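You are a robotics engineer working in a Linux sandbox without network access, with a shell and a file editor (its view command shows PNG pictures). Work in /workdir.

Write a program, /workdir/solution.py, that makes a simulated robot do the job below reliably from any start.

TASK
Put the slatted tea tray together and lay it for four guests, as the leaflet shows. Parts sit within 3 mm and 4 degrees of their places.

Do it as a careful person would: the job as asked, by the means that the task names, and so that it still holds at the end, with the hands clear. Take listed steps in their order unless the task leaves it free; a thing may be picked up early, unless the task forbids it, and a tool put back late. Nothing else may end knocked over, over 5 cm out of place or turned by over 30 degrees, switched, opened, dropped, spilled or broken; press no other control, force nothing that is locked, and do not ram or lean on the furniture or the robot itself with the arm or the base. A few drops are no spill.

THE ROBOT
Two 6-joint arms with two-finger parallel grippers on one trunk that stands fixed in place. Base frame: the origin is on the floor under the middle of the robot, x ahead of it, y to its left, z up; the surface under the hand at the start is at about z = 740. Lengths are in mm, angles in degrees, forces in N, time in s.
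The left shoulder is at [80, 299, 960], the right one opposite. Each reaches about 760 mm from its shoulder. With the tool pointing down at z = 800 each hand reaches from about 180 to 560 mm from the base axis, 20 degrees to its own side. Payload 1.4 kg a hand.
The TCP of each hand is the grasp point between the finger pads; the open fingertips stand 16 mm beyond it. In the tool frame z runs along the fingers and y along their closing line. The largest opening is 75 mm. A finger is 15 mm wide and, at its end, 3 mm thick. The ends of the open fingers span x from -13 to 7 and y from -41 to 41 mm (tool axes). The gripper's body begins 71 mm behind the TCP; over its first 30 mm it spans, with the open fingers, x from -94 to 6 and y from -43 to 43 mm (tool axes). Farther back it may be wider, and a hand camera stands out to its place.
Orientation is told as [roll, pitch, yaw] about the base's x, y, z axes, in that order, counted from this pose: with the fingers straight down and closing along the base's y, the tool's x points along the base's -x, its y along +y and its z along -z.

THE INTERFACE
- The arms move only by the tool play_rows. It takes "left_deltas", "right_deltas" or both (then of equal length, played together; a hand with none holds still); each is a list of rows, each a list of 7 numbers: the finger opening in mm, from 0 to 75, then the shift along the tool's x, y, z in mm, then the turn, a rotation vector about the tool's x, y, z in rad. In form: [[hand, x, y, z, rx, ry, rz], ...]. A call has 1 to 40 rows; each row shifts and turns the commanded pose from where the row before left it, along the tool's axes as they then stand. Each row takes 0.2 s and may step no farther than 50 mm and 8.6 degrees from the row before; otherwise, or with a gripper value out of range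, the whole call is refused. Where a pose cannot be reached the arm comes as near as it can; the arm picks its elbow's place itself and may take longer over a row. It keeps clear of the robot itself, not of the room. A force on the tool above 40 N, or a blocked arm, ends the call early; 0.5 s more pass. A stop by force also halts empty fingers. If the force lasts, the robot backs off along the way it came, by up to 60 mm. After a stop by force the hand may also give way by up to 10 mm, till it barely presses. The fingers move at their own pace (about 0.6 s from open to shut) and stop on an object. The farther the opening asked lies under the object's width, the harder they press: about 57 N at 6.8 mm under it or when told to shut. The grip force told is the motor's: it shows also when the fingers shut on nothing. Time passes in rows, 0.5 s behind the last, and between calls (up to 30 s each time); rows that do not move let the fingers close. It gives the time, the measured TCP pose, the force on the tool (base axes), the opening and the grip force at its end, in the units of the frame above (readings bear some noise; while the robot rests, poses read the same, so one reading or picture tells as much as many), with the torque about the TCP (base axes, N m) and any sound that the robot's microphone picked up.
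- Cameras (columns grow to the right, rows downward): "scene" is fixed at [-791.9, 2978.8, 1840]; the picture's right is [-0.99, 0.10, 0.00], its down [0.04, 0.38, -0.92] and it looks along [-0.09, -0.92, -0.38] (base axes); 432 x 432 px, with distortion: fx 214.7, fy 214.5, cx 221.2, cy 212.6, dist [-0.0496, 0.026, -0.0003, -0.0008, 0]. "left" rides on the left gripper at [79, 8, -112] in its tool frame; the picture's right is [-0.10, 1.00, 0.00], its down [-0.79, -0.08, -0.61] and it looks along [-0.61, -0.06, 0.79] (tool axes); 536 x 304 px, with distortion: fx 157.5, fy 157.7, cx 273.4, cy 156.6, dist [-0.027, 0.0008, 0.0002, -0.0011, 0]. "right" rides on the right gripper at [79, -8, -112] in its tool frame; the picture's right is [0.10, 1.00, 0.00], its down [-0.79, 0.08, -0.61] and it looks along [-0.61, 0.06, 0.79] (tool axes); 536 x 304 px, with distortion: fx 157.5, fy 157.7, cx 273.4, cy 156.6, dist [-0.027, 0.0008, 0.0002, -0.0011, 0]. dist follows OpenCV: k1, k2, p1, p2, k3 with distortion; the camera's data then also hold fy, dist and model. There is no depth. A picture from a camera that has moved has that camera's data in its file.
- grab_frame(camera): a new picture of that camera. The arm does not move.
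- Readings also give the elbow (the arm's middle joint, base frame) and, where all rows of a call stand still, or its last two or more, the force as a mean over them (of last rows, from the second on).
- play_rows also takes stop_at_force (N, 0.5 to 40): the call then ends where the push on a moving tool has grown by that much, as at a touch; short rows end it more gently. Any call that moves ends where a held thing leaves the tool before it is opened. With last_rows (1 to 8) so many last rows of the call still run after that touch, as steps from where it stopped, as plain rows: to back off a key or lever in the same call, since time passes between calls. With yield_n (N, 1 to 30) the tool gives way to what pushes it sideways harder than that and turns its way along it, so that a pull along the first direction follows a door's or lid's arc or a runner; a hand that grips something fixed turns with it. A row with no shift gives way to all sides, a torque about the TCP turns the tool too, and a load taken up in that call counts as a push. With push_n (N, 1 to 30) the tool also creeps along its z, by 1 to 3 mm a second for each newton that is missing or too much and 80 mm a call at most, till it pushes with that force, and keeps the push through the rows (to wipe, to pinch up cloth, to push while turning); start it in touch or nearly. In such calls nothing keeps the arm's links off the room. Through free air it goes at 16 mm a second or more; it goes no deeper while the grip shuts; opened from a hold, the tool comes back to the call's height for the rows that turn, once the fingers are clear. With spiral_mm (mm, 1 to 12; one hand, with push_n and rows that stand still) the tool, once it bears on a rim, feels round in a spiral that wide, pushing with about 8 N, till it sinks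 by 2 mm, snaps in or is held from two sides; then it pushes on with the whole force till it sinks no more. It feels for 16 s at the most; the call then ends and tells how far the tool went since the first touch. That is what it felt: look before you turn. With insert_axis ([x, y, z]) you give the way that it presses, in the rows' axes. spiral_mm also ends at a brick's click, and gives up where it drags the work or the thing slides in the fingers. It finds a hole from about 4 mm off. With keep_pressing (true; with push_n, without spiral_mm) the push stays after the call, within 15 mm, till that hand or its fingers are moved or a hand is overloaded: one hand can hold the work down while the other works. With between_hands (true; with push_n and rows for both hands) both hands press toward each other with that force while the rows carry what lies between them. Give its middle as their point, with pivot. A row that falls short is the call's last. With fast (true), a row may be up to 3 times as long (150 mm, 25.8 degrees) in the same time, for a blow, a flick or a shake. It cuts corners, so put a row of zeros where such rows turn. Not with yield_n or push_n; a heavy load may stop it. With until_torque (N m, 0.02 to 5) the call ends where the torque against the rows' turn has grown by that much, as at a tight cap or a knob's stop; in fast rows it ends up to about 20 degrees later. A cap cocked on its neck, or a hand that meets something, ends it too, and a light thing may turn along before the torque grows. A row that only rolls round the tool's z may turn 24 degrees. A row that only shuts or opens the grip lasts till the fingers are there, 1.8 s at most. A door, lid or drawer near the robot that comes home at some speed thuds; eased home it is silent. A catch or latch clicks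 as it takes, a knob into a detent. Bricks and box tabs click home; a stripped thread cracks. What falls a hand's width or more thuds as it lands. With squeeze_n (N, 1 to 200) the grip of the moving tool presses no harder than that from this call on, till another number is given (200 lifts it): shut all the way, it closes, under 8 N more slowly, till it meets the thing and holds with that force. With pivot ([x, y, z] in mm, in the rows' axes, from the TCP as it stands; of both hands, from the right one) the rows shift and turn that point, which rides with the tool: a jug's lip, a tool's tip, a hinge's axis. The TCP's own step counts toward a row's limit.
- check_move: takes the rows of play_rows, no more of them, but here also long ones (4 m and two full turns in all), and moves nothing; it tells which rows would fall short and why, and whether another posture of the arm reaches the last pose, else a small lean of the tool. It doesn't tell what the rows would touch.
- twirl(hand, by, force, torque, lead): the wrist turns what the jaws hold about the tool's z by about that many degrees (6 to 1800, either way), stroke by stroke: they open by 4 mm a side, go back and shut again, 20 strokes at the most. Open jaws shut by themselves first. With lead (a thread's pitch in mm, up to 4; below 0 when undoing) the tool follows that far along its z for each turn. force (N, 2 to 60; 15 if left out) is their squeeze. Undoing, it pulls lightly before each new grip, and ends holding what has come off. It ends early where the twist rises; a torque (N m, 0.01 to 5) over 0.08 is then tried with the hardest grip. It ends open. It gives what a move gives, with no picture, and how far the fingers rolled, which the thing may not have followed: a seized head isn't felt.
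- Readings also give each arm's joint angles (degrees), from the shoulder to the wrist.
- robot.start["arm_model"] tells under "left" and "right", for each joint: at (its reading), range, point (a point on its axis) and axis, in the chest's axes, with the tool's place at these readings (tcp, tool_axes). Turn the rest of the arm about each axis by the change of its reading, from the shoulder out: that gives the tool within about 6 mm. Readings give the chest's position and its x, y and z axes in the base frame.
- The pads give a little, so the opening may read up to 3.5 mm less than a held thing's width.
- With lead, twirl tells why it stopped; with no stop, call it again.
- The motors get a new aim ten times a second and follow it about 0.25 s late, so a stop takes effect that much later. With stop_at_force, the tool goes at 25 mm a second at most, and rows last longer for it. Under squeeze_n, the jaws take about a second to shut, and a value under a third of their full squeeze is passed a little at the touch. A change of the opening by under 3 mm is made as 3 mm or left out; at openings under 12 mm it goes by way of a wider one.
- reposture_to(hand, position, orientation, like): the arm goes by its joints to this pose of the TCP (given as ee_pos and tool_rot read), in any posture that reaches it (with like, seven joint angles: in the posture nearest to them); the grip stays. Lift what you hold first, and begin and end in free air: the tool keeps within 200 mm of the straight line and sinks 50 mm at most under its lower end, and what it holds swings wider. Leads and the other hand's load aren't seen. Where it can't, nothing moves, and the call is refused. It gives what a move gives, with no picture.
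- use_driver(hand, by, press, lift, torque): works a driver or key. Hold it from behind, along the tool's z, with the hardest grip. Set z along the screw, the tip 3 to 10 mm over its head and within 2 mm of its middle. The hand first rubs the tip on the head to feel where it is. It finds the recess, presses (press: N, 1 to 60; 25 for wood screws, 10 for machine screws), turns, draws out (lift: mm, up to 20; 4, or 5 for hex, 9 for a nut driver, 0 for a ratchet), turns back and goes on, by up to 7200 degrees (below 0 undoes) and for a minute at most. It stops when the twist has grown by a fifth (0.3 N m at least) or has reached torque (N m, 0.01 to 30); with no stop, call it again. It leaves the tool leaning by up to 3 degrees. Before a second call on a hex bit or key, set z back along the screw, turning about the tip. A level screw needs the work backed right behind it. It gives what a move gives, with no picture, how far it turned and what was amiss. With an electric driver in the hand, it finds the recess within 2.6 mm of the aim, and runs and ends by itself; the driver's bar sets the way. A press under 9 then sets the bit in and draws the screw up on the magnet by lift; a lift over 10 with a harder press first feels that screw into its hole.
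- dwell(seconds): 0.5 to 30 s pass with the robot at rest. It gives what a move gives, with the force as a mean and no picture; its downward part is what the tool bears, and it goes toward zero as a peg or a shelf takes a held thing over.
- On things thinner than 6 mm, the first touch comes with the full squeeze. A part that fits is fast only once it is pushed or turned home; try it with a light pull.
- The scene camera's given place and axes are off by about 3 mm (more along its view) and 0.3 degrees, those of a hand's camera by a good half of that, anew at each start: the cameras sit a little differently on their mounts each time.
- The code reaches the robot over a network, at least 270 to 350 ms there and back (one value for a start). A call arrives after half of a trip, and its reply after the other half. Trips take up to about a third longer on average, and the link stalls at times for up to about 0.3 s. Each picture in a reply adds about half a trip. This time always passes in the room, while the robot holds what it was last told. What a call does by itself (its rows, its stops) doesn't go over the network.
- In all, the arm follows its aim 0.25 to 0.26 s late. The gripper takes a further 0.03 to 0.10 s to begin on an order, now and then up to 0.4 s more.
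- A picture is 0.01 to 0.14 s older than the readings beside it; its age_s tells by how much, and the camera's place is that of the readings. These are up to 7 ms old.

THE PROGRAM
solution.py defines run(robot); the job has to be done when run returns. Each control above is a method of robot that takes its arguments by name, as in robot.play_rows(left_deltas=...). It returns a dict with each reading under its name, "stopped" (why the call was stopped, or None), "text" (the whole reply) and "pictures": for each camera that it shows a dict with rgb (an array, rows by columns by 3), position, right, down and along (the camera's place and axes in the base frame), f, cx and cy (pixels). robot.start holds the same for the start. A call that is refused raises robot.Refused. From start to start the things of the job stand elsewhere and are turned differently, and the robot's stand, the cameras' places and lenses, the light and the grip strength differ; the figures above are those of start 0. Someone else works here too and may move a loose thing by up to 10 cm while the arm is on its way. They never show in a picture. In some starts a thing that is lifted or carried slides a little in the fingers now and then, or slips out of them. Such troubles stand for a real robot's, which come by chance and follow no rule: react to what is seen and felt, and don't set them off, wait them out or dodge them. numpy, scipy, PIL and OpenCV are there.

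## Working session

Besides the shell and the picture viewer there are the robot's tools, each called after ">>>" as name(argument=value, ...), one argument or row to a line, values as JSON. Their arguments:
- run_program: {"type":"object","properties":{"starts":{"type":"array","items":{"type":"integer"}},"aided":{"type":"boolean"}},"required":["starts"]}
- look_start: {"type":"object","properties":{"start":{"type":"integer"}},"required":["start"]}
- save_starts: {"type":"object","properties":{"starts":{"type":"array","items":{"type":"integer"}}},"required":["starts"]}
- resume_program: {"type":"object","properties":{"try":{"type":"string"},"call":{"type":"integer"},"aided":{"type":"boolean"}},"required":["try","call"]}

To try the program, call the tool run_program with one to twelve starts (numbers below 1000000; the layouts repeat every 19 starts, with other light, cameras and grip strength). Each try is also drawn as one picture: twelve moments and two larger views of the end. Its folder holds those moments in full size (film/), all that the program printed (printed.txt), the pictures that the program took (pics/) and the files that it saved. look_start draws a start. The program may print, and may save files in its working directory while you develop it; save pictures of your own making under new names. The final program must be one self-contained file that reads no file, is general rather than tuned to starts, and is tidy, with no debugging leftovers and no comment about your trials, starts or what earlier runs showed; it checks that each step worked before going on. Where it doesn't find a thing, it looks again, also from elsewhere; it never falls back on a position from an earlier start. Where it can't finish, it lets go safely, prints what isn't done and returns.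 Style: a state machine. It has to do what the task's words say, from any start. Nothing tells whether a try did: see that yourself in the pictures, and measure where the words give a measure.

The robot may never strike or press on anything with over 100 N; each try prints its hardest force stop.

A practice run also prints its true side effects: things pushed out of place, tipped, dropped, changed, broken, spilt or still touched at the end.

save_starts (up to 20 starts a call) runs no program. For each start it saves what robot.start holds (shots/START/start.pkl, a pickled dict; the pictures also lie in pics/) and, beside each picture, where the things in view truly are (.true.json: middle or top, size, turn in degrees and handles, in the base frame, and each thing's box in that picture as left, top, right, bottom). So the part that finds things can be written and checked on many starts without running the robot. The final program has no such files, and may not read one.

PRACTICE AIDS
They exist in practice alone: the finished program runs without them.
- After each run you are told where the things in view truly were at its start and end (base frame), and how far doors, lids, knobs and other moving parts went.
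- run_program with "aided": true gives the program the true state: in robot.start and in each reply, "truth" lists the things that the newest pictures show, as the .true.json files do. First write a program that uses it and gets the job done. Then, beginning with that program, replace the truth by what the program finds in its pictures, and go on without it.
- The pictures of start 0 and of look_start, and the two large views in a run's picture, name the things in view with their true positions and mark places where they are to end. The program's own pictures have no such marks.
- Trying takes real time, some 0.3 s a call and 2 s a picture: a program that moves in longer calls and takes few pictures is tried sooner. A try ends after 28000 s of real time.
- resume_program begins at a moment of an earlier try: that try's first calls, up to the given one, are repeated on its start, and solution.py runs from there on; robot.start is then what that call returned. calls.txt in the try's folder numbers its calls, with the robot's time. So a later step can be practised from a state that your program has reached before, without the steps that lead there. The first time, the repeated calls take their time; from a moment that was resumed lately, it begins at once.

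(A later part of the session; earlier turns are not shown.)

>>> run_program(
  starts=[288,269,345,383,402,421,257,258,259,260,261,262],
  aided=true,
)

```text
start 288: the program ran to its end; ended at 1879 s after 1210 calls; force stops 0; side effects: none; picture: runs/048_start288/film.png
truly, at the start (base frame, mm): drip pan middle [644.0, 195.0, 752.0], turned -52.0 degrees; slat middle [209.0, -121.0, 746.0], turned -52.0 degrees; slat middle [236.0, -198.0, 746.0], turned -44.0 degrees; slat middle [342.0, -176.0, 746.0], turned -47.0 degrees; slat middle [354.0, -240.0, 746.0], turned -49.0 degrees; slat middle [423.0, -276.0, 746.0], turned -47.0 degrees; slat middle [465.0, -411.0, 746.0], turned 32.0 degrees; clay teapot middle [802.0, 307.0, 768.0], turned 14.0 degrees; clay teapot lid middle [694.0, 362.0, 754.0], turned 7.0 degrees; tea pitcher middle [413.0, -466.0, 773.0], turned -47.0 degrees; tea sieve middle [253.0, -379.0, 753.0], turned 44.0 degrees; tasting cup middle [699.0, 1.0, 756.0], turned 34.0 degrees; tasting cup middle [635.0, -73.0, 756.0], turned -37.0 degrees; tasting cup middle [593.0, -151.0, 756.0], turned -35.0 degrees; tasting cup middle [531.0, -193.0, 756.0], turned -120.0 degrees; tea tray frame middle [474.0, 21.0, 764.0], turned -135.0 degrees
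truly, at the end (base frame, mm): drip pan middle [473.0, 23.0, 760.0], turned -135.0 degrees; slat middle [403.0, -48.0, 782.0], turned -135.0 degrees; slat middle [545.0, 92.0, 782.0], turned 45.0 degrees; slat middle [517.0, 64.0, 782.0], turned 45.0 degrees; slat middle [488.0, 36.0, 782.0], turned 45.0 degrees; slat middle [459.0, 7.0, 782.0], turned 45.0 degrees; slat middle [432.0, -21.0, 782.0], turned 45.0 degrees; clay teapot middle [541.0, 38.0, 816.0], turned -135.0 degrees; clay teapot lid middle [542.0, 39.0, 851.0], turned -21.0 degrees; tea pitcher middle [455.0, -46.0, 821.0], turned 42.0 degrees; tea sieve middle [455.0, -46.0, 853.0], turned -96.0 degrees; tasting cup middle [374.0, -11.0, 804.0], turned 96.0 degrees; tasting cup middle [418.0, 32.0, 804.0], turned 37.0 degrees; tasting cup middle [463.0, 76.0, 804.0], turned 19.0 degrees; tasting cup middle [507.0, 121.0, 804.0], turned 46.0 degrees
SUMMARY troubles 1 states 232 mem 238 [('drip pan', 3), ('slat 1', 2), ('sieve', 2), ('cup 2', 2)] undone []

start 269: the program ran to its end; ended at 1711 s after 1101 calls; force stops 0; side effects: none; picture: runs/048_start269/film.png
truly, at the start (base frame, mm): drip pan middle [644.0, 195.0, 752.0], turned -52.0 degrees; slat middle [209.0, -121.0, 746.0], turned -52.0 degrees; slat middle [236.0, -198.0, 746.0], turned -44.0 degrees; slat middle [342.0, -176.0, 746.0], turned -47.0 degrees; slat middle [354.0, -240.0, 746.0], turned -49.0 degrees; slat middle [423.0, -276.0, 746.0], turned -47.0 degrees; slat middle [465.0, -411.0, 746.0], turned 32.0 degrees; clay teapot middle [802.0, 307.0, 768.0], turned 14.0 degrees; clay teapot lid middle [694.0, 362.0, 754.0], turned 7.0 degrees; tea pitcher middle [413.0, -466.0, 773.0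], turned -47.0 degrees; tea sieve middle [253.0, -379.0, 753.0], turned 44.0 degrees; tasting cup middle [699.0, 1.0, 756.0], turned 34.0 degrees; tasting cup middle [635.0, -73.0, 756.0], turned -37.0 degrees; tasting cup middle [593.0, -151.0, 756.0], turned -35.0 degrees; tasting cup middle [531.0, -193.0, 756.0], turned -120.0 degrees; tea tray frame middle [474.0, 21.0, 764.0], turned -135.0 degrees
truly, at the end (base frame, mm): drip pan middle [475.0, 23.0, 760.0], turned 45.0 degrees; slat middle [403.0, -48.0, 782.0], turned -135.0 degrees; slat middle [545.0, 91.0, 782.0], turned 45.0 degrees; slat middle [518.0, 63.0, 782.0], turned 45.0 degrees; slat middle [488.0, 37.0, 782.0], turned 45.0 degrees; slat middle [460.0, 7.0, 782.0], turned -135.0 degrees; slat middle [432.0, -20.0, 782.0], turned 45.0 degrees; clay teapot middle [541.0, 39.0, 816.0], turned -134.0 degrees; clay teapot lid middle [542.0, 39.0, 851.0], turned -12.0 degrees; tea pitcher middle [456.0, -46.0, 821.0], turned 45.0 degrees; tea sieve middle [456.0, -47.0, 853.0], turned -73.0 degrees; tasting cup middle [374.0, -10.0, 804.0], turned 17.0 degrees; tasting cup middle [419.0, 32.0, 804.0], turned 47.0 degrees; tasting cup middle [463.0, 77.0, 804.0], turned 20.0 degrees; tasting cup middle [507.0, 121.0, 804.0], turned 46.0 degrees
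SUMMARY troubles 0 states 218 mem 169 [('drip pan', 2), ('slat 5', 2), ('pitcher', 2), ('cup 2', 2)] undone []

start 345: the program ran to its end; ended at 1936 s after 1218 calls; force stops 0; side effects: none; picture: runs/048_start345/film.png
truly, at the start (base frame, mm): drip pan middle [644.0, 195.0, 752.0], turned -52.0 degrees; slat middle [209.0, -121.0, 746.0], turned -52.0 degrees; slat middle [237.0, -197.0, 746.0], turned -44.0 degrees; slat middle [342.0, -176.0, 746.0], turned -47.0 degrees; slat middle [354.0, -240.0, 746.0], turned -49.0 degrees; slat middle [423.0, -276.0, 746.0], turned -47.0 degrees; slat middle [465.0, -411.0, 746.0], turned 32.0 degrees; clay teapot middle [802.0, 308.0, 768.0], turned 14.0 degrees; clay teapot lid middle [694.0, 362.0, 754.0], turned 7.0 degrees; tea pitcher middle [413.0, -466.0, 773.0], turned -47.0 degrees; tea sieve middle [254.0, -379.0, 753.0], turned 44.0 degrees; tasting cup middle [699.0, 1.0, 756.0], turned 34.0 degrees; tasting cup middle [635.0, -73.0, 756.0], turned -37.0 degrees; tasting cup middle [593.0, -151.0, 756.0], turned -35.0 degrees; tasting cup middle [531.0, -193.0, 756.0], turned -120.0 degrees; tea tray frame middle [474.0, 21.0, 764.0], turned -135.0 degrees
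truly, at the end (base frame, mm): drip pan middle [475.0, 23.0, 760.0], turned 45.0 degrees; slat middle [403.0, -47.0, 782.0], turned -135.0 degrees; slat middle [546.0, 92.0, 782.0], turned 45.0 degrees; slat middle [517.0, 65.0, 782.0], turned 45.0 degrees; slat middle [488.0, 37.0, 782.0], turned 45.0 degrees; slat middle [460.0, 8.0, 782.0], turned -135.0 degrees; slat middle [432.0, -20.0, 782.0], turned 45.0 degrees; clay teapot middle [540.0, 39.0, 816.0], turned -135.0 degrees; clay teapot lid middle [543.0, 40.0, 851.0], turned -13.0 degrees; tea pitcher middle [455.0, -44.0, 821.0], turned 44.0 degrees; tea sieve middle [455.0, -44.0, 853.0], turned 76.0 degrees; tasting cup middle [375.0, -9.0, 804.0], turned 98.0 degrees; tasting cup middle [418.0, 33.0, 804.0], turned 17.0 degrees; tasting cup middle [464.0, 79.0, 804.0], turned 10.0 degrees; tasting cup middle [508.0, 121.0, 804.0], turned 64.0 degrees
SUMMARY troubles 1 states 222 mem 171 [('drip pan', 2), ('slat 1', 2), ('slat 5', 2), ('sieve', 2)] undone []

start 383: the program ran to its end; ended at 1518 s after 1003 calls; force stops 0; side effects: none; picture: runs/048_start383/film.png
truly, at the start (base frame, mm): drip pan middle [644.0, 195.0, 752.0], turned -52.0 degrees; slat middle [209.0, -121.0, 746.0], turned -52.0 degrees; slat middle [236.0, -198.0, 746.0], turned -44.0 degrees; slat middle [342.0, -176.0, 746.0], turned -47.0 degrees; slat middle [354.0, -240.0, 746.0], turned -49.0 degrees; slat middle [423.0, -276.0, 746.0], turned -47.0 degrees; slat middle [465.0, -411.0, 746.0], turned 32.0 degrees; clay teapot middle [802.0, 307.0, 768.0], turned 14.0 degrees; clay teapot lid middle [694.0, 362.0, 754.0], turned 7.0 degrees; tea pitcher middle [413.0, -466.0, 773.0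], turned -47.0 degrees; tea sieve middle [253.0, -379.0, 753.0], turned 44.0 degrees; tasting cup middle [699.0, 1.0, 756.0], turned 34.0 degrees; tasting cup middle [635.0, -73.0, 756.0], turned -37.0 degrees; tasting cup middle [531.0, -193.0, 756.0], turned -120.0 degrees; tea tray frame middle [474.0, 21.0, 764.0], turned -135.0 degrees
truly, at the end (base frame, mm): drip pan middle [474.0, 22.0, 760.0], turned 45.0 degrees; slat middle [403.0, -49.0, 782.0], turned -135.0 degrees; slat middle [545.0, 91.0, 782.0], turned 45.0 degrees; slat middle [517.0, 63.0, 782.0], turned 45.0 degrees; slat middle [488.0, 35.0, 782.0], turned 45.0 degrees; slat middle [460.0, 6.0, 782.0], turned -135.0 degrees; slat middle [432.0, -21.0, 782.0], turned 45.0 degrees; clay teapot middle [541.0, 38.0, 816.0], turned -136.0 degrees; clay teapot lid middle [541.0, 39.0, 851.0], turned -9.0 degrees; tea pitcher middle [455.0, -45.0, 821.0], turned 45.0 degrees; tea sieve middle [456.0, -46.0, 853.0], turned -72.0 degrees; tasting cup middle [374.0, -11.0, 804.0], turned 48.0 degrees; tasting cup middle [418.0, 33.0, 804.0], turned 48.0 degrees; tasting cup middle [462.0, 77.0, 804.0], turned 19.0 degrees; tasting cup middle [508.0, 122.0, 804.0], turned 62.0 degrees
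SUMMARY troubles 0 states 211 mem 167 [('drip pan', 2), ('pitcher', 3), ('cup 2', 2)] undone []

start 402: the program ran to its end; ended at 3256 s after 2269 calls; force stops 0; side effects: none; picture: runs/048_start402/film.png
truly, at the start (base frame, mm): drip pan middle [644.0, 195.0, 752.0], turned -52.0 degrees; slat middle [209.0, -121.0, 746.0], turned -52.0 degrees; slat middle [236.0, -198.0, 746.0], turned -44.0 degrees; slat middle [342.0, -176.0, 746.0], turned -47.0 degrees; slat middle [354.0, -240.0, 746.0], turned -49.0 degrees; slat middle [423.0, -276.0, 746.0], turned -47.0 degrees; slat middle [465.0, -411.0, 746.0], turned 32.0 degrees; clay teapot middle [802.0, 307.0, 768.0], turned 14.0 degrees; clay teapot lid middle [694.0, 362.0, 754.0], turned 7.0 degrees; tea pitcher middle [413.0, -466.0, 773.0], turned -47.0 degrees; tea sieve middle [253.0, -379.0, 753.0], turned 44.0 degrees; tasting cup middle [699.0, 1.0, 756.0], turned 34.0 degrees; tasting cup middle [635.0, -73.0, 756.0], turned -37.0 degrees; tasting cup middle [593.0, -151.0, 756.0], turned -35.0 degrees; tasting cup middle [531.0, -193.0, 756.0], turned -120.0 degrees; tea tray frame middle [474.0, 21.0, 764.0], turned -135.0 degrees
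truly, at the end (base frame, mm): drip pan middle [475.0, 22.0, 760.0], turned -135.0 degrees; slat middle [404.0, -49.0, 782.0], turned -135.0 degrees; slat middle [489.0, 36.0, 782.0], turned 45.0 degrees; slat middle [460.0, 7.0, 782.0], turned 45.0 degrees; slat middle [433.0, -20.0, 782.0], turned 45.0 degrees; clay teapot middle [541.0, 38.0, 816.0], turned -136.0 degrees; tea pitcher middle [456.0, -47.0, 821.0], turned 45.0 degrees; tea sieve middle [457.0, -46.0, 853.0], turned -54.0 degrees; tasting cup middle [376.0, -10.0, 804.0], turned 97.0 degrees; tasting cup middle [419.0, 33.0, 804.0], turned -122.0 degrees; tasting cup middle [462.0, 76.0, 804.0], turned 20.0 degrees
SUMMARY troubles 20 states 456 mem 201 [('drip pan', 3), ('slat 5', 2), ('pitcher', 6), ('teapot', 2), ('sieve', 4), ('cup 2', 2)] undone []

start 421: the program ran to its end; ended at 2259 s after 1566 calls; force stops 0; side effects: none; picture: runs/048_start421/film.png
truly, at the start (base frame, mm): drip pan middle [644.0, 195.0, 752.0], turned -52.0 degrees; slat middle [209.0, -121.0, 746.0], turned -52.0 degrees; slat middle [236.0, -198.0, 746.0], turned -44.0 degrees; slat middle [342.0, -176.0, 746.0], turned -47.0 degrees; slat middle [354.0, -240.0, 746.0], turned -49.0 degrees; slat middle [423.0, -276.0, 746.0], turned -47.0 degrees; slat middle [465.0, -411.0, 746.0], turned 32.0 degrees; clay teapot middle [802.0, 307.0, 768.0], turned 14.0 degrees; clay teapot lid middle [694.0, 362.0, 754.0], turned 7.0 degrees; tea pitcher middle [413.0, -466.0, 773.0], turned -47.0 degrees; tea sieve middle [253.0, -379.0, 753.0], turned 44.0 degrees; tasting cup middle [699.0, 1.0, 756.0], turned 34.0 degrees; tasting cup middle [635.0, -73.0, 756.0], turned -37.0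 degrees; tasting cup middle [593.0, -151.0, 756.0], turned -35.0 degrees; tasting cup middle [531.0, -193.0, 756.0], turned -120.0 degrees; tea tray frame middle [474.0, 21.0, 764.0], turned -135.0 degrees
truly, at the end (base frame, mm): drip pan middle [473.0, 23.0, 760.0], turned 44.0 degrees; slat middle [403.0, -48.0, 782.0], turned -135.0 degrees; slat middle [546.0, 92.0, 782.0], turned 45.0 degrees; slat middle [518.0, 64.0, 782.0], turned 45.0 degrees; slat middle [489.0, 36.0, 782.0], turned 45.0 degrees; slat middle [461.0, 8.0, 782.0], turned 45.0 degrees; slat middle [433.0, -21.0, 782.0], turned 45.0 degrees; clay teapot middle [540.0, 39.0, 816.0], turned -133.0 degrees; clay teapot lid middle [540.0, 41.0, 851.0], turned 51.0 degrees; tea pitcher middle [455.0, -46.0, 821.0], turned 44.0 degrees; tea sieve middle [455.0, -47.0, 853.0], turned 76.0 degrees; tasting cup middle [375.0, -12.0, 804.0], turned 28.0 degrees; tasting cup middle [419.0, 32.0, 804.0], turned 37.0 degrees; tasting cup middle [462.0, 76.0, 804.0], turned 30.0 degrees; tasting cup middle [507.0, 120.0, 804.0], turned 62.0 degrees
SUMMARY troubles 1 states 250 mem 194 [('drip pan', 3), ('pitcher', 2), ('sieve', 2), ('lid', 3), ('cup 2', 3)] undone []

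start 257: the program ran to its end; ended at 935 s after 637 calls; force stops 0; side effects: none; picture: runs/048_start257/film.png
truly, at the start (base frame, mm): drip pan middle [309.0, 593.0, 752.0], turned 0.0 degrees; slat middle [209.0, 95.0, 746.0], turned 1.0 degrees; slat middle [301.0, 73.0, 746.0], turned -5.0 degrees; slat middle [365.0, 78.0, 746.0], turned -178.0 degrees; slat middle [415.0, 99.0, 746.0], turned 0.0 degrees; slat middle [485.0, 68.0, 746.0], turned -3.0 degrees; slat middle [635.0, 34.0, 746.0], turned 47.0 degrees; clay teapot middle [459.0, 770.0, 768.0], turned 161.0 degrees; clay teapot lid middle [258.0, 765.0, 754.0], turned 132.0 degrees; tea pitcher middle [271.0, -118.0, 773.0], turned 70.0 degrees; tea sieve middle [396.0, -80.0, 753.0], turned -72.0 degrees; tasting cup middle [539.0, 538.0, 756.0], turned -109.0 degrees; tasting cup middle [529.0, 421.0, 756.0], turned -55.0 degrees; tasting cup middle [451.0, 331.0, 756.0], turned -94.0 degrees; tasting cup middle [528.0, 318.0, 756.0], turned 116.0 degrees; tea tray frame middle [320.0, 350.0, 764.0], turned -90.0 degrees
truly, at the end (base frame, mm): drip pan middle [320.0, 351.0, 760.0], turned 90.0 degrees; slat middle [321.0, 251.0, 782.0], turned 90.0 degrees; slat middle [319.0, 450.0, 782.0], turned 90.0 degrees; slat middle [320.0, 370.0, 782.0], turned -90.0 degrees; slat middle [320.0, 331.0, 782.0], turned 90.0 degrees; slat middle [320.0, 410.0, 782.0], turned 90.0 degrees; slat middle [320.0, 291.0, 782.0], turned 90.0 degrees; clay teapot middle [355.0, 408.0, 816.0], turned -91.0 degrees; clay teapot lid middle [355.0, 409.0, 851.0], turned 172.0 degrees; tea pitcher middle [354.0, 290.0, 821.0], turned 92.0 degrees; tea sieve middle [353.0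, 290.0, 853.0], turned 71.0 degrees; tasting cup middle [272.0, 257.0, 804.0], turned 12.0 degrees; tasting cup middle [272.0, 443.0, 804.0], turned -104.0 degrees; tasting cup middle [273.0, 319.0, 804.0], turned 27.0 degrees; tasting cup middle [273.0, 382.0, 804.0], turned 147.0 degrees; tea tray frame middle [320.0, 351.0, 764.0], turned -90.0 degrees
SUMMARY troubles 0 states 147 mem 162 [] undone []

start 258: the program ran to its end; ended at 1019 s after 682 calls; force stops 0; side effects: none; picture: runs/048_start258/film.png
truly, at the start (base frame, mm): drip pan middle [361.0, -9.0, 752.0], turned 1.0 degrees; slat middle [233.0, -534.0, 746.0], turned -1.0 degrees; slat middle [299.0, -519.0, 746.0], turned 2.0 degrees; slat middle [359.0, -507.0, 746.0], turned -5.0 degrees; slat middle [414.0, -531.0, 746.0], turned -1.0 degrees; slat middle [470.0, -535.0, 746.0], turned 5.0 degrees; slat middle [544.0, -501.0, 746.0], turned -4.0 degrees; clay teapot middle [456.0, 217.0, 768.0], turned -73.0 degrees; clay teapot lid middle [298.0, 162.0, 754.0], turned -74.0 degrees; tea pitcher middle [401.0, -684.0, 773.0], turned 139.0 degrees; tea sieve middle [302.0, -736.0, 753.0], turned -25.0 degrees; tasting cup middle [529.0, -97.0, 756.0], turned 149.0 degrees; tasting cup middle [473.0, -281.0, 756.0], turned 136.0 degrees; tasting cup middle [517.0, -362.0, 756.0], turned -6.0 degrees; tea tray frame middle [320.0, -250.0, 764.0], turned -90.0 degrees
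truly, at the end (base frame, mm): drip pan middle [320.0, -250.0, 760.0], turned 90.0 degrees; slat middle [321.0, -311.0, 782.0], turned 90.0 degrees; slat middle [321.0, -150.0, 782.0], turned 90.0 degrees; slat middle [320.0, -191.0, 782.0], turned 90.0 degrees; slat middle [320.0, -230.0, 782.0], turned 90.0 degrees; slat middle [321.0, -271.0, 782.0], turned 90.0 degrees; slat middle [320.0, -350.0, 782.0], turned 90.0 degrees; clay teapot middle [355.0, -191.0, 816.0], turned -90.0 degrees; clay teapot lid middle [355.0, -191.0, 851.0], turned -15.0 degrees; tea pitcher middle [355.0, -309.0, 821.0], turned 90.0 degrees; tea sieve middle [355.0, -310.0, 853.0], turned -75.0 degrees; tasting cup middle [272.0, -343.0, 804.0], turned -84.0 degrees; tasting cup middle [272.0, -281.0, 804.0], turned -67.0 degrees; tasting cup middle [273.0, -219.0, 804.0], turned -164.0 degrees; tasting cup middle [273.0, -158.0, 804.0], turned -25.0 degrees; tea tray frame middle [320.0, -250.0, 764.0], turned -90.0 degrees
SUMMARY troubles 1 states 140 mem 221 [('cup 4', 2)] undone []

start 259: the program ran to its end; ended at 944 s after 620 calls; force stops 0; side effects: none; picture: runs/048_start259/film.png
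truly, at the start (base frame, mm): drip pan middle [322.0, 605.0, 752.0], turned -3.0 degrees; slat middle [223.0, 81.0, 746.0], turned -2.0 degrees; slat middle [289.0, 61.0, 746.0], turned -5.0 degrees; slat middle [359.0, 77.0, 746.0], turned -6.0 degrees; slat middle [416.0, 115.0, 746.0], turned -2.0 degrees; slat middle [475.0, 91.0, 746.0], turned 1.0 degrees; slat middle [621.0, 97.0, 746.0], turned -77.0 degrees; clay teapot middle [407.0, 774.0, 768.0], turned 155.0 degrees; clay teapot lid middle [300.0, 735.0, 754.0], turned -104.0 degrees; tea pitcher middle [342.0, -135.0, 773.0], turned 150.0 degrees; tea sieve middle [599.0, -5.0, 753.0], turned 88.0 degrees; tasting cup middle [551.0, 534.0, 756.0], turned 33.0 degrees; tasting cup middle [464.0, 448.0, 756.0], turned -72.0 degrees; tasting cup middle [475.0, 298.0, 756.0], turned 150.0 degrees; tasting cup middle [555.0, 272.0, 756.0], turned -16.0 degrees; tea tray frame middle [320.0, 350.0, 764.0], turned -90.0 degrees
truly, at the end (base frame, mm): drip pan middle [319.0, 351.0, 760.0], turned 90.0 degrees; slat middle [320.0, 292.0, 782.0], turned 90.0 degrees; slat middle [319.0, 451.0, 782.0], turned 90.0 degrees; slat middle [319.0, 412.0, 782.0], turned 90.0 degrees; slat middle [320.0, 371.0, 782.0], turned 90.0 degrees; slat middle [319.0, 331.0, 782.0], turned 90.0 degrees; slat middle [320.0, 252.0, 782.0], turned -90.0 degrees; clay teapot middle [354.0, 410.0, 816.0], turned -90.0 degrees; clay teapot lid middle [355.0, 412.0, 851.0], turned 123.0 degrees; tea pitcher middle [355.0, 291.0, 821.0], turned 91.0 degrees; tea sieve middle [355.0, 291.0, 853.0], turned 36.0 degrees; tasting cup middle [274.0, 258.0, 804.0], turned 161.0 degrees; tasting cup middle [272.0, 444.0, 804.0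], turned 16.0 degrees; tasting cup middle [272.0, 382.0, 804.0], turned -152.0 degrees; tasting cup middle [272.0, 320.0, 804.0], turned -159.0 degrees; tea tray frame middle [320.0, 351.0, 764.0], turned -90.0 degrees
SUMMARY troubles 0 states 149 mem 168 [] undone []

start 260: the program ran to its end; ended at 963 s after 650 calls; force stops 0; side effects: none; picture: runs/048_start260/film.png
truly, at the start (base frame, mm): drip pan middle [328.0, 12.0, 752.0], turned -3.0 degrees; slat middle [220.0, -518.0, 746.0], turned -6.0 degrees; slat middle [288.0, -524.0, 746.0], turned -4.0 degrees; slat middle [348.0, -491.0, 746.0], turned -2.0 degrees; slat middle [409.0, -482.0, 746.0], turned 9.0 degrees; slat middle [492.0, -503.0, 746.0], turned -10.0 degrees; slat middle [602.0, -597.0, 746.0], turned 5.0 degrees; clay teapot middle [505.0, 196.0, 768.0], turned -100.0 degrees; clay teapot lid middle [242.0, 150.0, 754.0], turned 149.0 degrees; tea pitcher middle [392.0, -652.0, 773.0], turned -101.0 degrees; tea sieve middle [343.0, -745.0, 753.0], turned -56.0 degrees; tasting cup middle [491.0, -167.0, 756.0], turned -80.0 degrees; tasting cup middle [540.0, -31.0, 756.0], turned -86.0 degrees; tasting cup middle [505.0, -373.0, 756.0], turned -15.0 degrees; tea tray frame middle [320.0, -250.0, 764.0], turned -90.0 degrees
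truly, at the end (base frame, mm): drip pan middle [320.0, -250.0, 760.0], turned 90.0 degrees; slat middle [320.0, -150.0, 782.0], turned 90.0 degrees; slat middle [320.0, -190.0, 782.0], turned 90.0 degrees; slat middle [320.0, -231.0, 782.0], turned 90.0 degrees; slat middle [320.0, -270.0, 782.0], turned 90.0 degrees; slat middle [321.0, -310.0, 782.0], turned 90.0 degrees; slat middle [320.0, -350.0, 782.0], turned 90.0 degrees; clay teapot middle [355.0, -191.0, 816.0], turned -90.0 degrees; clay teapot lid middle [356.0, -190.0, 851.0], turned 91.0 degrees; tea pitcher middle [355.0, -311.0, 821.0], turned 90.0 degrees; tea sieve middle [355.0, -310.0, 853.0], turned -165.0 degrees; tasting cup middle [273.0, -219.0, 804.0], turned -78.0 degrees; tasting cup middle [273.0, -343.0, 804.0], turned -37.0 degrees; tasting cup middle [273.0, -281.0, 804.0], turned 92.0 degrees; tea tray frame middle [320.0, -250.0, 764.0], turned -90.0 degrees
SUMMARY troubles 0 states 146 mem 160 [('cup 4', 2)] undone []

start 261: the program ran to its end; ended at 1207 s after 776 calls; force stops 0; side effects: none; picture: runs/048_start261/film.png
truly, at the start (base frame, mm): drip pan middle [387.0, 640.0, 752.0], turned 6.0 degrees; slat middle [262.0, 65.0, 746.0], turned -1.0 degrees; slat middle [347.0, 84.0, 746.0], turned 7.0 degrees; slat middle [407.0, 71.0, 746.0], turned 2.0 degrees; slat middle [457.0, 74.0, 746.0], turned 1.0 degrees; slat middle [590.0, 176.0, 746.0], turned 4.0 degrees; slat middle [672.0, 21.0, 746.0], turned 65.0 degrees; clay teapot middle [318.0, 802.0, 768.0], turned -173.0 degrees; clay teapot lid middle [579.0, 779.0, 754.0], turned 101.0 degrees; tea pitcher middle [509.0, -69.0, 773.0], turned -110.0 degrees; tea sieve middle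 [355.0, -92.0, 753.0], turned -160.0 degrees; tasting cup middle [532.0, 453.0, 756.0], turned -165.0 degrees; tasting cup middle [570.0, 564.0, 756.0], turned -4.0 degrees; tasting cup middle [524.0, 339.0, 756.0], turned 107.0 degrees; tasting cup middle [510.0, 200.0, 756.0], turned 7.0 degrees; tea tray frame middle [370.0, 350.0, 764.0], turned -90.0 degrees
truly, at the end (base frame, mm): drip pan middle [369.0, 350.0, 760.0], turned 90.0 degrees; slat middle [369.0, 450.0, 782.0], turned 90.0 degrees; slat middle [371.0, 411.0, 782.0], turned 90.0 degrees; slat middle [369.0, 371.0, 782.0], turned 90.0 degrees; slat middle [370.0, 331.0, 782.0], turned 90.0 degrees; slat middle [370.0, 291.0, 782.0], turned -90.0 degrees; slat middle [371.0, 251.0, 782.0], turned 90.0 degrees; clay teapot middle [403.0, 408.0, 816.0], turned -90.0 degrees; clay teapot lid middle [404.0, 410.0, 851.0], turned 24.0 degrees; tea pitcher middle [405.0, 291.0, 821.0], turned 90.0 degrees; tea sieve middle [405.0, 289.0, 853.0], turned -21.0 degrees; tasting cup middle [323.0, 318.0, 804.0], turned 6.0 degrees; tasting cup middle [323.0, 257.0, 804.0], turned 46.0 degrees; tasting cup middle [322.0, 442.0, 804.0], turned 109.0 degrees; tasting cup middle [321.0, 382.0, 804.0], turned 87.0 degrees; tea tray frame middle [370.0, 350.0, 764.0], turned -90.0 degrees
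SUMMARY troubles 1 states 166 mem 234 [('cup 4', 2)] undone []

start 262: the program ran to its end; ended at 1042 s after 700 calls; force stops 0; side effects: none; picture: runs/048_start262/film.png
truly, at the start (base frame, mm): drip pan middle [373.0, 626.0, 752.0], turned -3.0 degrees; slat middle [286.0, 114.0, 746.0], turned 8.0 degrees; slat middle [352.0, 89.0, 746.0], turned 0.0 degrees; slat middle [412.0, 102.0, 746.0], turned -3.0 degrees; slat middle [470.0, 107.0, 746.0], turned 5.0 degrees; slat middle [526.0, 82.0, 746.0], turned 3.0 degrees; slat middle [662.0, 7.0, 746.0], turned -128.0 degrees; clay teapot middle [376.0, 779.0, 768.0], turned -42.0 degrees; clay teapot lid middle [633.0, 619.0, 754.0], turned 2.0 degrees; tea pitcher middle [503.0, -83.0, 773.0], turned 50.0 degrees; tea sieve middle [305.0, -74.0, 753.0], turned -69.0 degrees; tasting cup middle [578.0, 542.0, 756.0], turned -98.0 degrees; tasting cup middle [502.0, 392.0, 756.0], turned -90.0 degrees; tasting cup middle [587.0, 470.0, 756.0], turned 4.0 degrees; tasting cup middle [578.0, 384.0, 756.0], turned 115.0 degrees; tea tray frame middle [370.0, 350.0, 764.0], turned -90.0 degrees
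truly, at the end (base frame, mm): drip pan middle [369.0, 350.0, 760.0], turned 90.0 degrees; slat middle [370.0, 451.0, 782.0], turned 90.0 degrees; slat middle [369.0, 411.0, 782.0], turned 90.0 degrees; slat middle [369.0, 371.0, 782.0], turned 90.0 degrees; slat middle [370.0, 331.0, 782.0], turned 90.0 degrees; slat middle [371.0, 291.0, 782.0], turned 90.0 degrees; slat middle [370.0, 252.0, 782.0], turned -90.0 degrees; clay teapot middle [406.0, 410.0, 816.0], turned -90.0 degrees; clay teapot lid middle [405.0, 412.0, 851.0], turned -172.0 degrees; tea pitcher middle [404.0, 290.0, 821.0], turned 91.0 degrees; tea sieve middle [404.0, 290.0, 853.0], turned -87.0 degrees; tasting cup middle [323.0, 258.0, 804.0], turned -51.0 degrees; tasting cup middle [322.0, 445.0, 804.0], turned -48.0 degrees; tasting cup middle [323.0, 319.0, 804.0], turned -84.0 degrees; tasting cup middle [323.0, 383.0, 804.0], turned -29.0 degrees; tea tray frame middle [370.0, 351.0, 764.0], turned -90.0 degrees
SUMMARY troubles 1 states 146 mem 234 [] undone []
```

```bash
cd /workdir && (cd dev; python3 fin.py 048); grep -E "^ *[0-9]+s (reach|give_up|inspect|finish)|^[a-z_]+: |^no way" runs/048_start402/trace.txt | sed -E 's/ +/ /g; s/, array.*//' | cut -c1-130 | uniq -c | sed -n 1,110p
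```

```text
048_start257 rip pan 0.0 slat 1.4 teapot 2.0/1 lid 2.0 pitcher 1.4/2 sieve 2.2 cup 1.4
048_start258 rip pan 0.0 slat 1.4 teapot 0.0 lid 1.0 pitcher 1.0 sieve 0.0 cup 1.0
048_start259 rip pan 1.0 slat 1.4 teapot 1.0 lid 1.0 pitcher 0.0/1 sieve 0.0 cup 1.0
048_start260 rip pan 0.0 slat 1.0 teapot 0.0 lid 1.0 pitcher 1.0 sieve 0.0 cup 1.0
048_start261 rip pan 1.0 slat 1.4 teapot 2.2 lid 1.0 pitcher 1.0 sieve 1.0 cup 2.2
048_start262 rip pan 1.4 slat 1.0 teapot 1.0 lid 1.0 pitcher 1.4/1 sieve 1.4 cup 1.4
048_start269 rip pan 1.4 slat 2.1 teapot 0.5/1 lid 1.1 pitcher 0.9 sieve 1.9 cup 1.3
048_start288 rip pan 2.2 slat 1.7 teapot 0.5 lid 0.9 pitcher 1.3/3 sieve 1.3 cup 1.1
048_start345 rip pan 1.4 slat 1.7 teapot 0.5 lid 1.9 pitcher 1.8/1 sieve 1.8 cup 2.3
048_start383 rip pan 1.0 slat 0.9 teapot 0.5/1 lid 0.4 pitcher 1.8 sieve 0.4 cup 2.5
048_start402 no inspect
048_start421 rip pan 1.4/1 slat 1.6 teapot 0.5/2 lid 1.8 pitcher 1.6/1 sieve 2.3 cup 1.5
      1  47s reach drip pan left fam 0 at [637.3 183.5 740. ] lean 0 tilt 30 to ('drip pan'
      1  109s reach drip pan left fam 0 at [635.2 194.9 740. ] lean 0 tilt 30 to ('drip pan'
      1 grasp: the drip pan is not where it was
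      1  124s reach drip pan left fam 0 at [634.6 195.2 740.1] lean 0 tilt 38 to ('table'
      1 set_aside: the left arm was stopped: it rests far from its aim
      1  184s reach drip pan left fam 0 at [636.3 193.5 740. ] lean 0 tilt 38 to ('table'
      1  230s reach drip pan left fam 0 at [637.1 195.5 740. ] lean 0 tilt 38 to ('table'
      1 set_aside: the left arm was stopped: it rests far from its aim
      1  283s reach drip pan left fam 0 at [635.8 194.2 740. ] lean 0 tilt 38 to ('table'
      1  318s reach drip pan left fam 0 at [636.4 194. 740. ] lean 0 tilt 38 to ('table'
      1 set_aside: the left arm was stopped: it rests far from its aim
      1  377s reach drip pan left fam 0 at [636.7 194.5 740. ] lean 0 tilt 38 to ('table'
      1 set_aside: the left arm was stopped: it rests far from its aim
      1  436s reach drip pan left fam 0 at [636.4 195. 740. ] lean 0 tilt 38 to ('table'
      1 set_aside: the left arm was stopped: it rests far from its aim
      1  479s reach drip pan left fam 0 at [636.1 194.5 740. ] lean 0 tilt 38 to ('table'
      2 set_aside: the left arm was stopped: it rests far from its aim
      1  549s reach drip pan left fam 0 at [636.9 194.7 740. ] lean 0 tilt 38 to ('table'
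      1 set_aside: the left arm was stopped: it rests far from its aim
      1  604s reach drip pan left fam 0 at [638.2 194.8 740. ] lean 0 tilt 38 to ('table'
      1 set_aside: the left arm was stopped: it rests far from its aim
      1  660s reach drip pan left fam 0 at [635.8 194.2 740. ] lean 0 tilt 38 to ('table'
      1 set_aside: the left arm was stopped: it rests far from its aim
      1  702s reach drip pan left fam 0 at [636.4 195.4 740. ] lean 0 tilt 38 to ('table'
      1 set_aside: the left arm was stopped: it rests far from its aim
      1  761s reach drip pan left fam 0 at [636.4 194.4 740. ] lean 0 tilt 38 to ('table'
      1 set_aside: the left arm was stopped: it rests far from its aim
      1  816s reach drip pan left fam 0 at [637.2 194.3 740. ] lean 0 tilt 38 to ('table'
      6 set_aside: the left arm was stopped: it rests far from its aim
      1  934s reach drip pan left fam 0 at [637. 194.9 740. ] lean 0 tilt 38 to ('table'
      1 grasp: the drip pan is not where it was
      1  948s reach drip pan left fam 0 at [636.4 195.4 740.1] lean 0 tilt 30 to ('drip pan'
      1  1015s reach drip pan left fam 0 at [466.2 11.1 748.5] lean 0 tilt 0 to ('drip pan'
      1  1100s reach slat 1 left fam 0 at [ 222.8 -205.1 740. ] lean 0 tilt 10 to ('slat 1'
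      1  1181s reach slat 2 right fam 0 at [ 328.2 -186.2 739.9] lean 0 tilt 0 to ('table'
      1  1223s reach slat 2 left fam 0 at [ 305.7 -165. 740. ] lean 0 tilt 20 to ('slat 2'
      1  1363s reach slat 3 right fam 0 at [ 340.6 -250.4 739.9] lean 0 tilt 0 to ('table'
      1  1404s reach slat 3 left fam 0 at [ 274.2 -164.6 740. ] lean 0 tilt 10 to ('slat 3'
      1  1428s reach slat 3 left fam 0 at [ 223.2 -247.3 740. ] lean 0 tilt 20 to ('slat 3'
      1  1486s reach slat 4 right fam 0 at [ 408.6 -287.3 740.1] lean 0 tilt 0 to ('slat 4'
      1  1547s reach slat 5 right fam 0 at [ 447.5 -422.9 740.2] lean 0 tilt 10 to ('slat 5'
      1  1610s reach slat 5 right fam 0 at [423.2 -33.1 782.9] lean 5 tilt 5 to ('slat 5'
      1  1653s reach slat 6 right fam 0 at [ 197.3 -126.7 740.2] lean 0 tilt 20 to ('slat 6'
      1  1738s reach pitcher right fam 0 at [ 393.3 -477. 739.6] lean 0 tilt 10 to ('pitcher'
      1  1809s reach pitcher right fam 0 at [446. -57.9 788.4] lean 0 tilt 10 to ('pitcher'
      1  1880s reach teapot left fam 2 at [796.3 288.4 739.4] lean 2 tilt 56 to ('table'
      1  1922s reach teapot left fam 0 at [577.5 221.9 740.1] lean 0 tilt 30 to ('teapot'
      1  2004s reach pitcher right fam 0 at [444.7 -57.6 788.5] lean 0 tilt 10 to ('pitcher'
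      1  2062s reach teapot left fam 0 at [534.2 26. 788.5] lean 0 tilt 30 to ('teapot'
      1  2142s reach sieve right fam 0 at [ 236.5 -386.4 740.4] lean 0 tilt 0 to ('sieve'
      1  2199s reach lid left fam 0 at [694.5 347.4 738.8] lean 1 tilt 39 to ('table'
      1  2231s reach lid left fam 0 at [634.1 314.9 740. ] lean 0 tilt 30 to ('lid'
      1  2337s reach cup 1 right fam 0 at [ 517.7 -205.2 739.8] lean 0 tilt 0 to ('table'
      1  2380s reach cup 1 left fam 0 at [ 305.1 -106. 740. ] lean 0 tilt 0 to ('cup 1'
      1  2448s reach cup 2 right fam 0 at [ 581.1 -164.5 739.5] lean 0 tilt 20 to ('cup 2'
      1  2583s reach sieve right fam 0 at [448.2 -57.8 840.7] lean 0 tilt 0 to ('sieve'
      1  2637s reach cup 2 left fam 0 at [459.5 70.3 788.7] lean 0 tilt 0 to ('cup 2'
      1  2687s reach cup 3 right fam 0 at [625.4 -86.9 739.6] lean 0 tilt 38 to ('table'
      1  2727s reach pitcher right fam 0 at [445.2 -55.7 840.3] lean 0 tilt 10 to ('table'
      1  2760s reach pitcher right fam 0 at [445.4 -56.9 788.3] lean 0 tilt 10 to ('pitcher'
      1  2877s reach pitcher right fam 0 at [443.6 -58.1 788.5] lean 0 tilt 10 to ('pitcher'
      1  2934s reach sieve right fam 0 at [ 274.9 -195. 740. ] lean 0 tilt 0 to ('sieve'
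      1  2982s reach cup 3 left fam 0 at [ 309.6 -101.1 740.2] lean 0 tilt 0 to ('cup 3'
      1  3043s reach cup 4 right fam 0 at [692.3 -14.4 739.2] lean 0 tilt 58 to ('table'
      1  3082s reach pitcher right fam 0 at [446.4 -54.8 840.2] lean 0 tilt 0 to ('table'
      1  3116s reach pitcher right fam 0 at [444.5 -57.5 788.3] lean 0 tilt 10 to ('pitcher'
      1  3151s reach sieve right fam 0 at [ 276.9 -196.2 740. ] lean 0 tilt 0 to ('sieve'
      1  3196s reach cup 4 left fam 0 at [ 304.6 -104.3 740.2] lean 0 tilt 0 to ('cup 4'
      1  3248s give_up 
      1  3248s finish 
```

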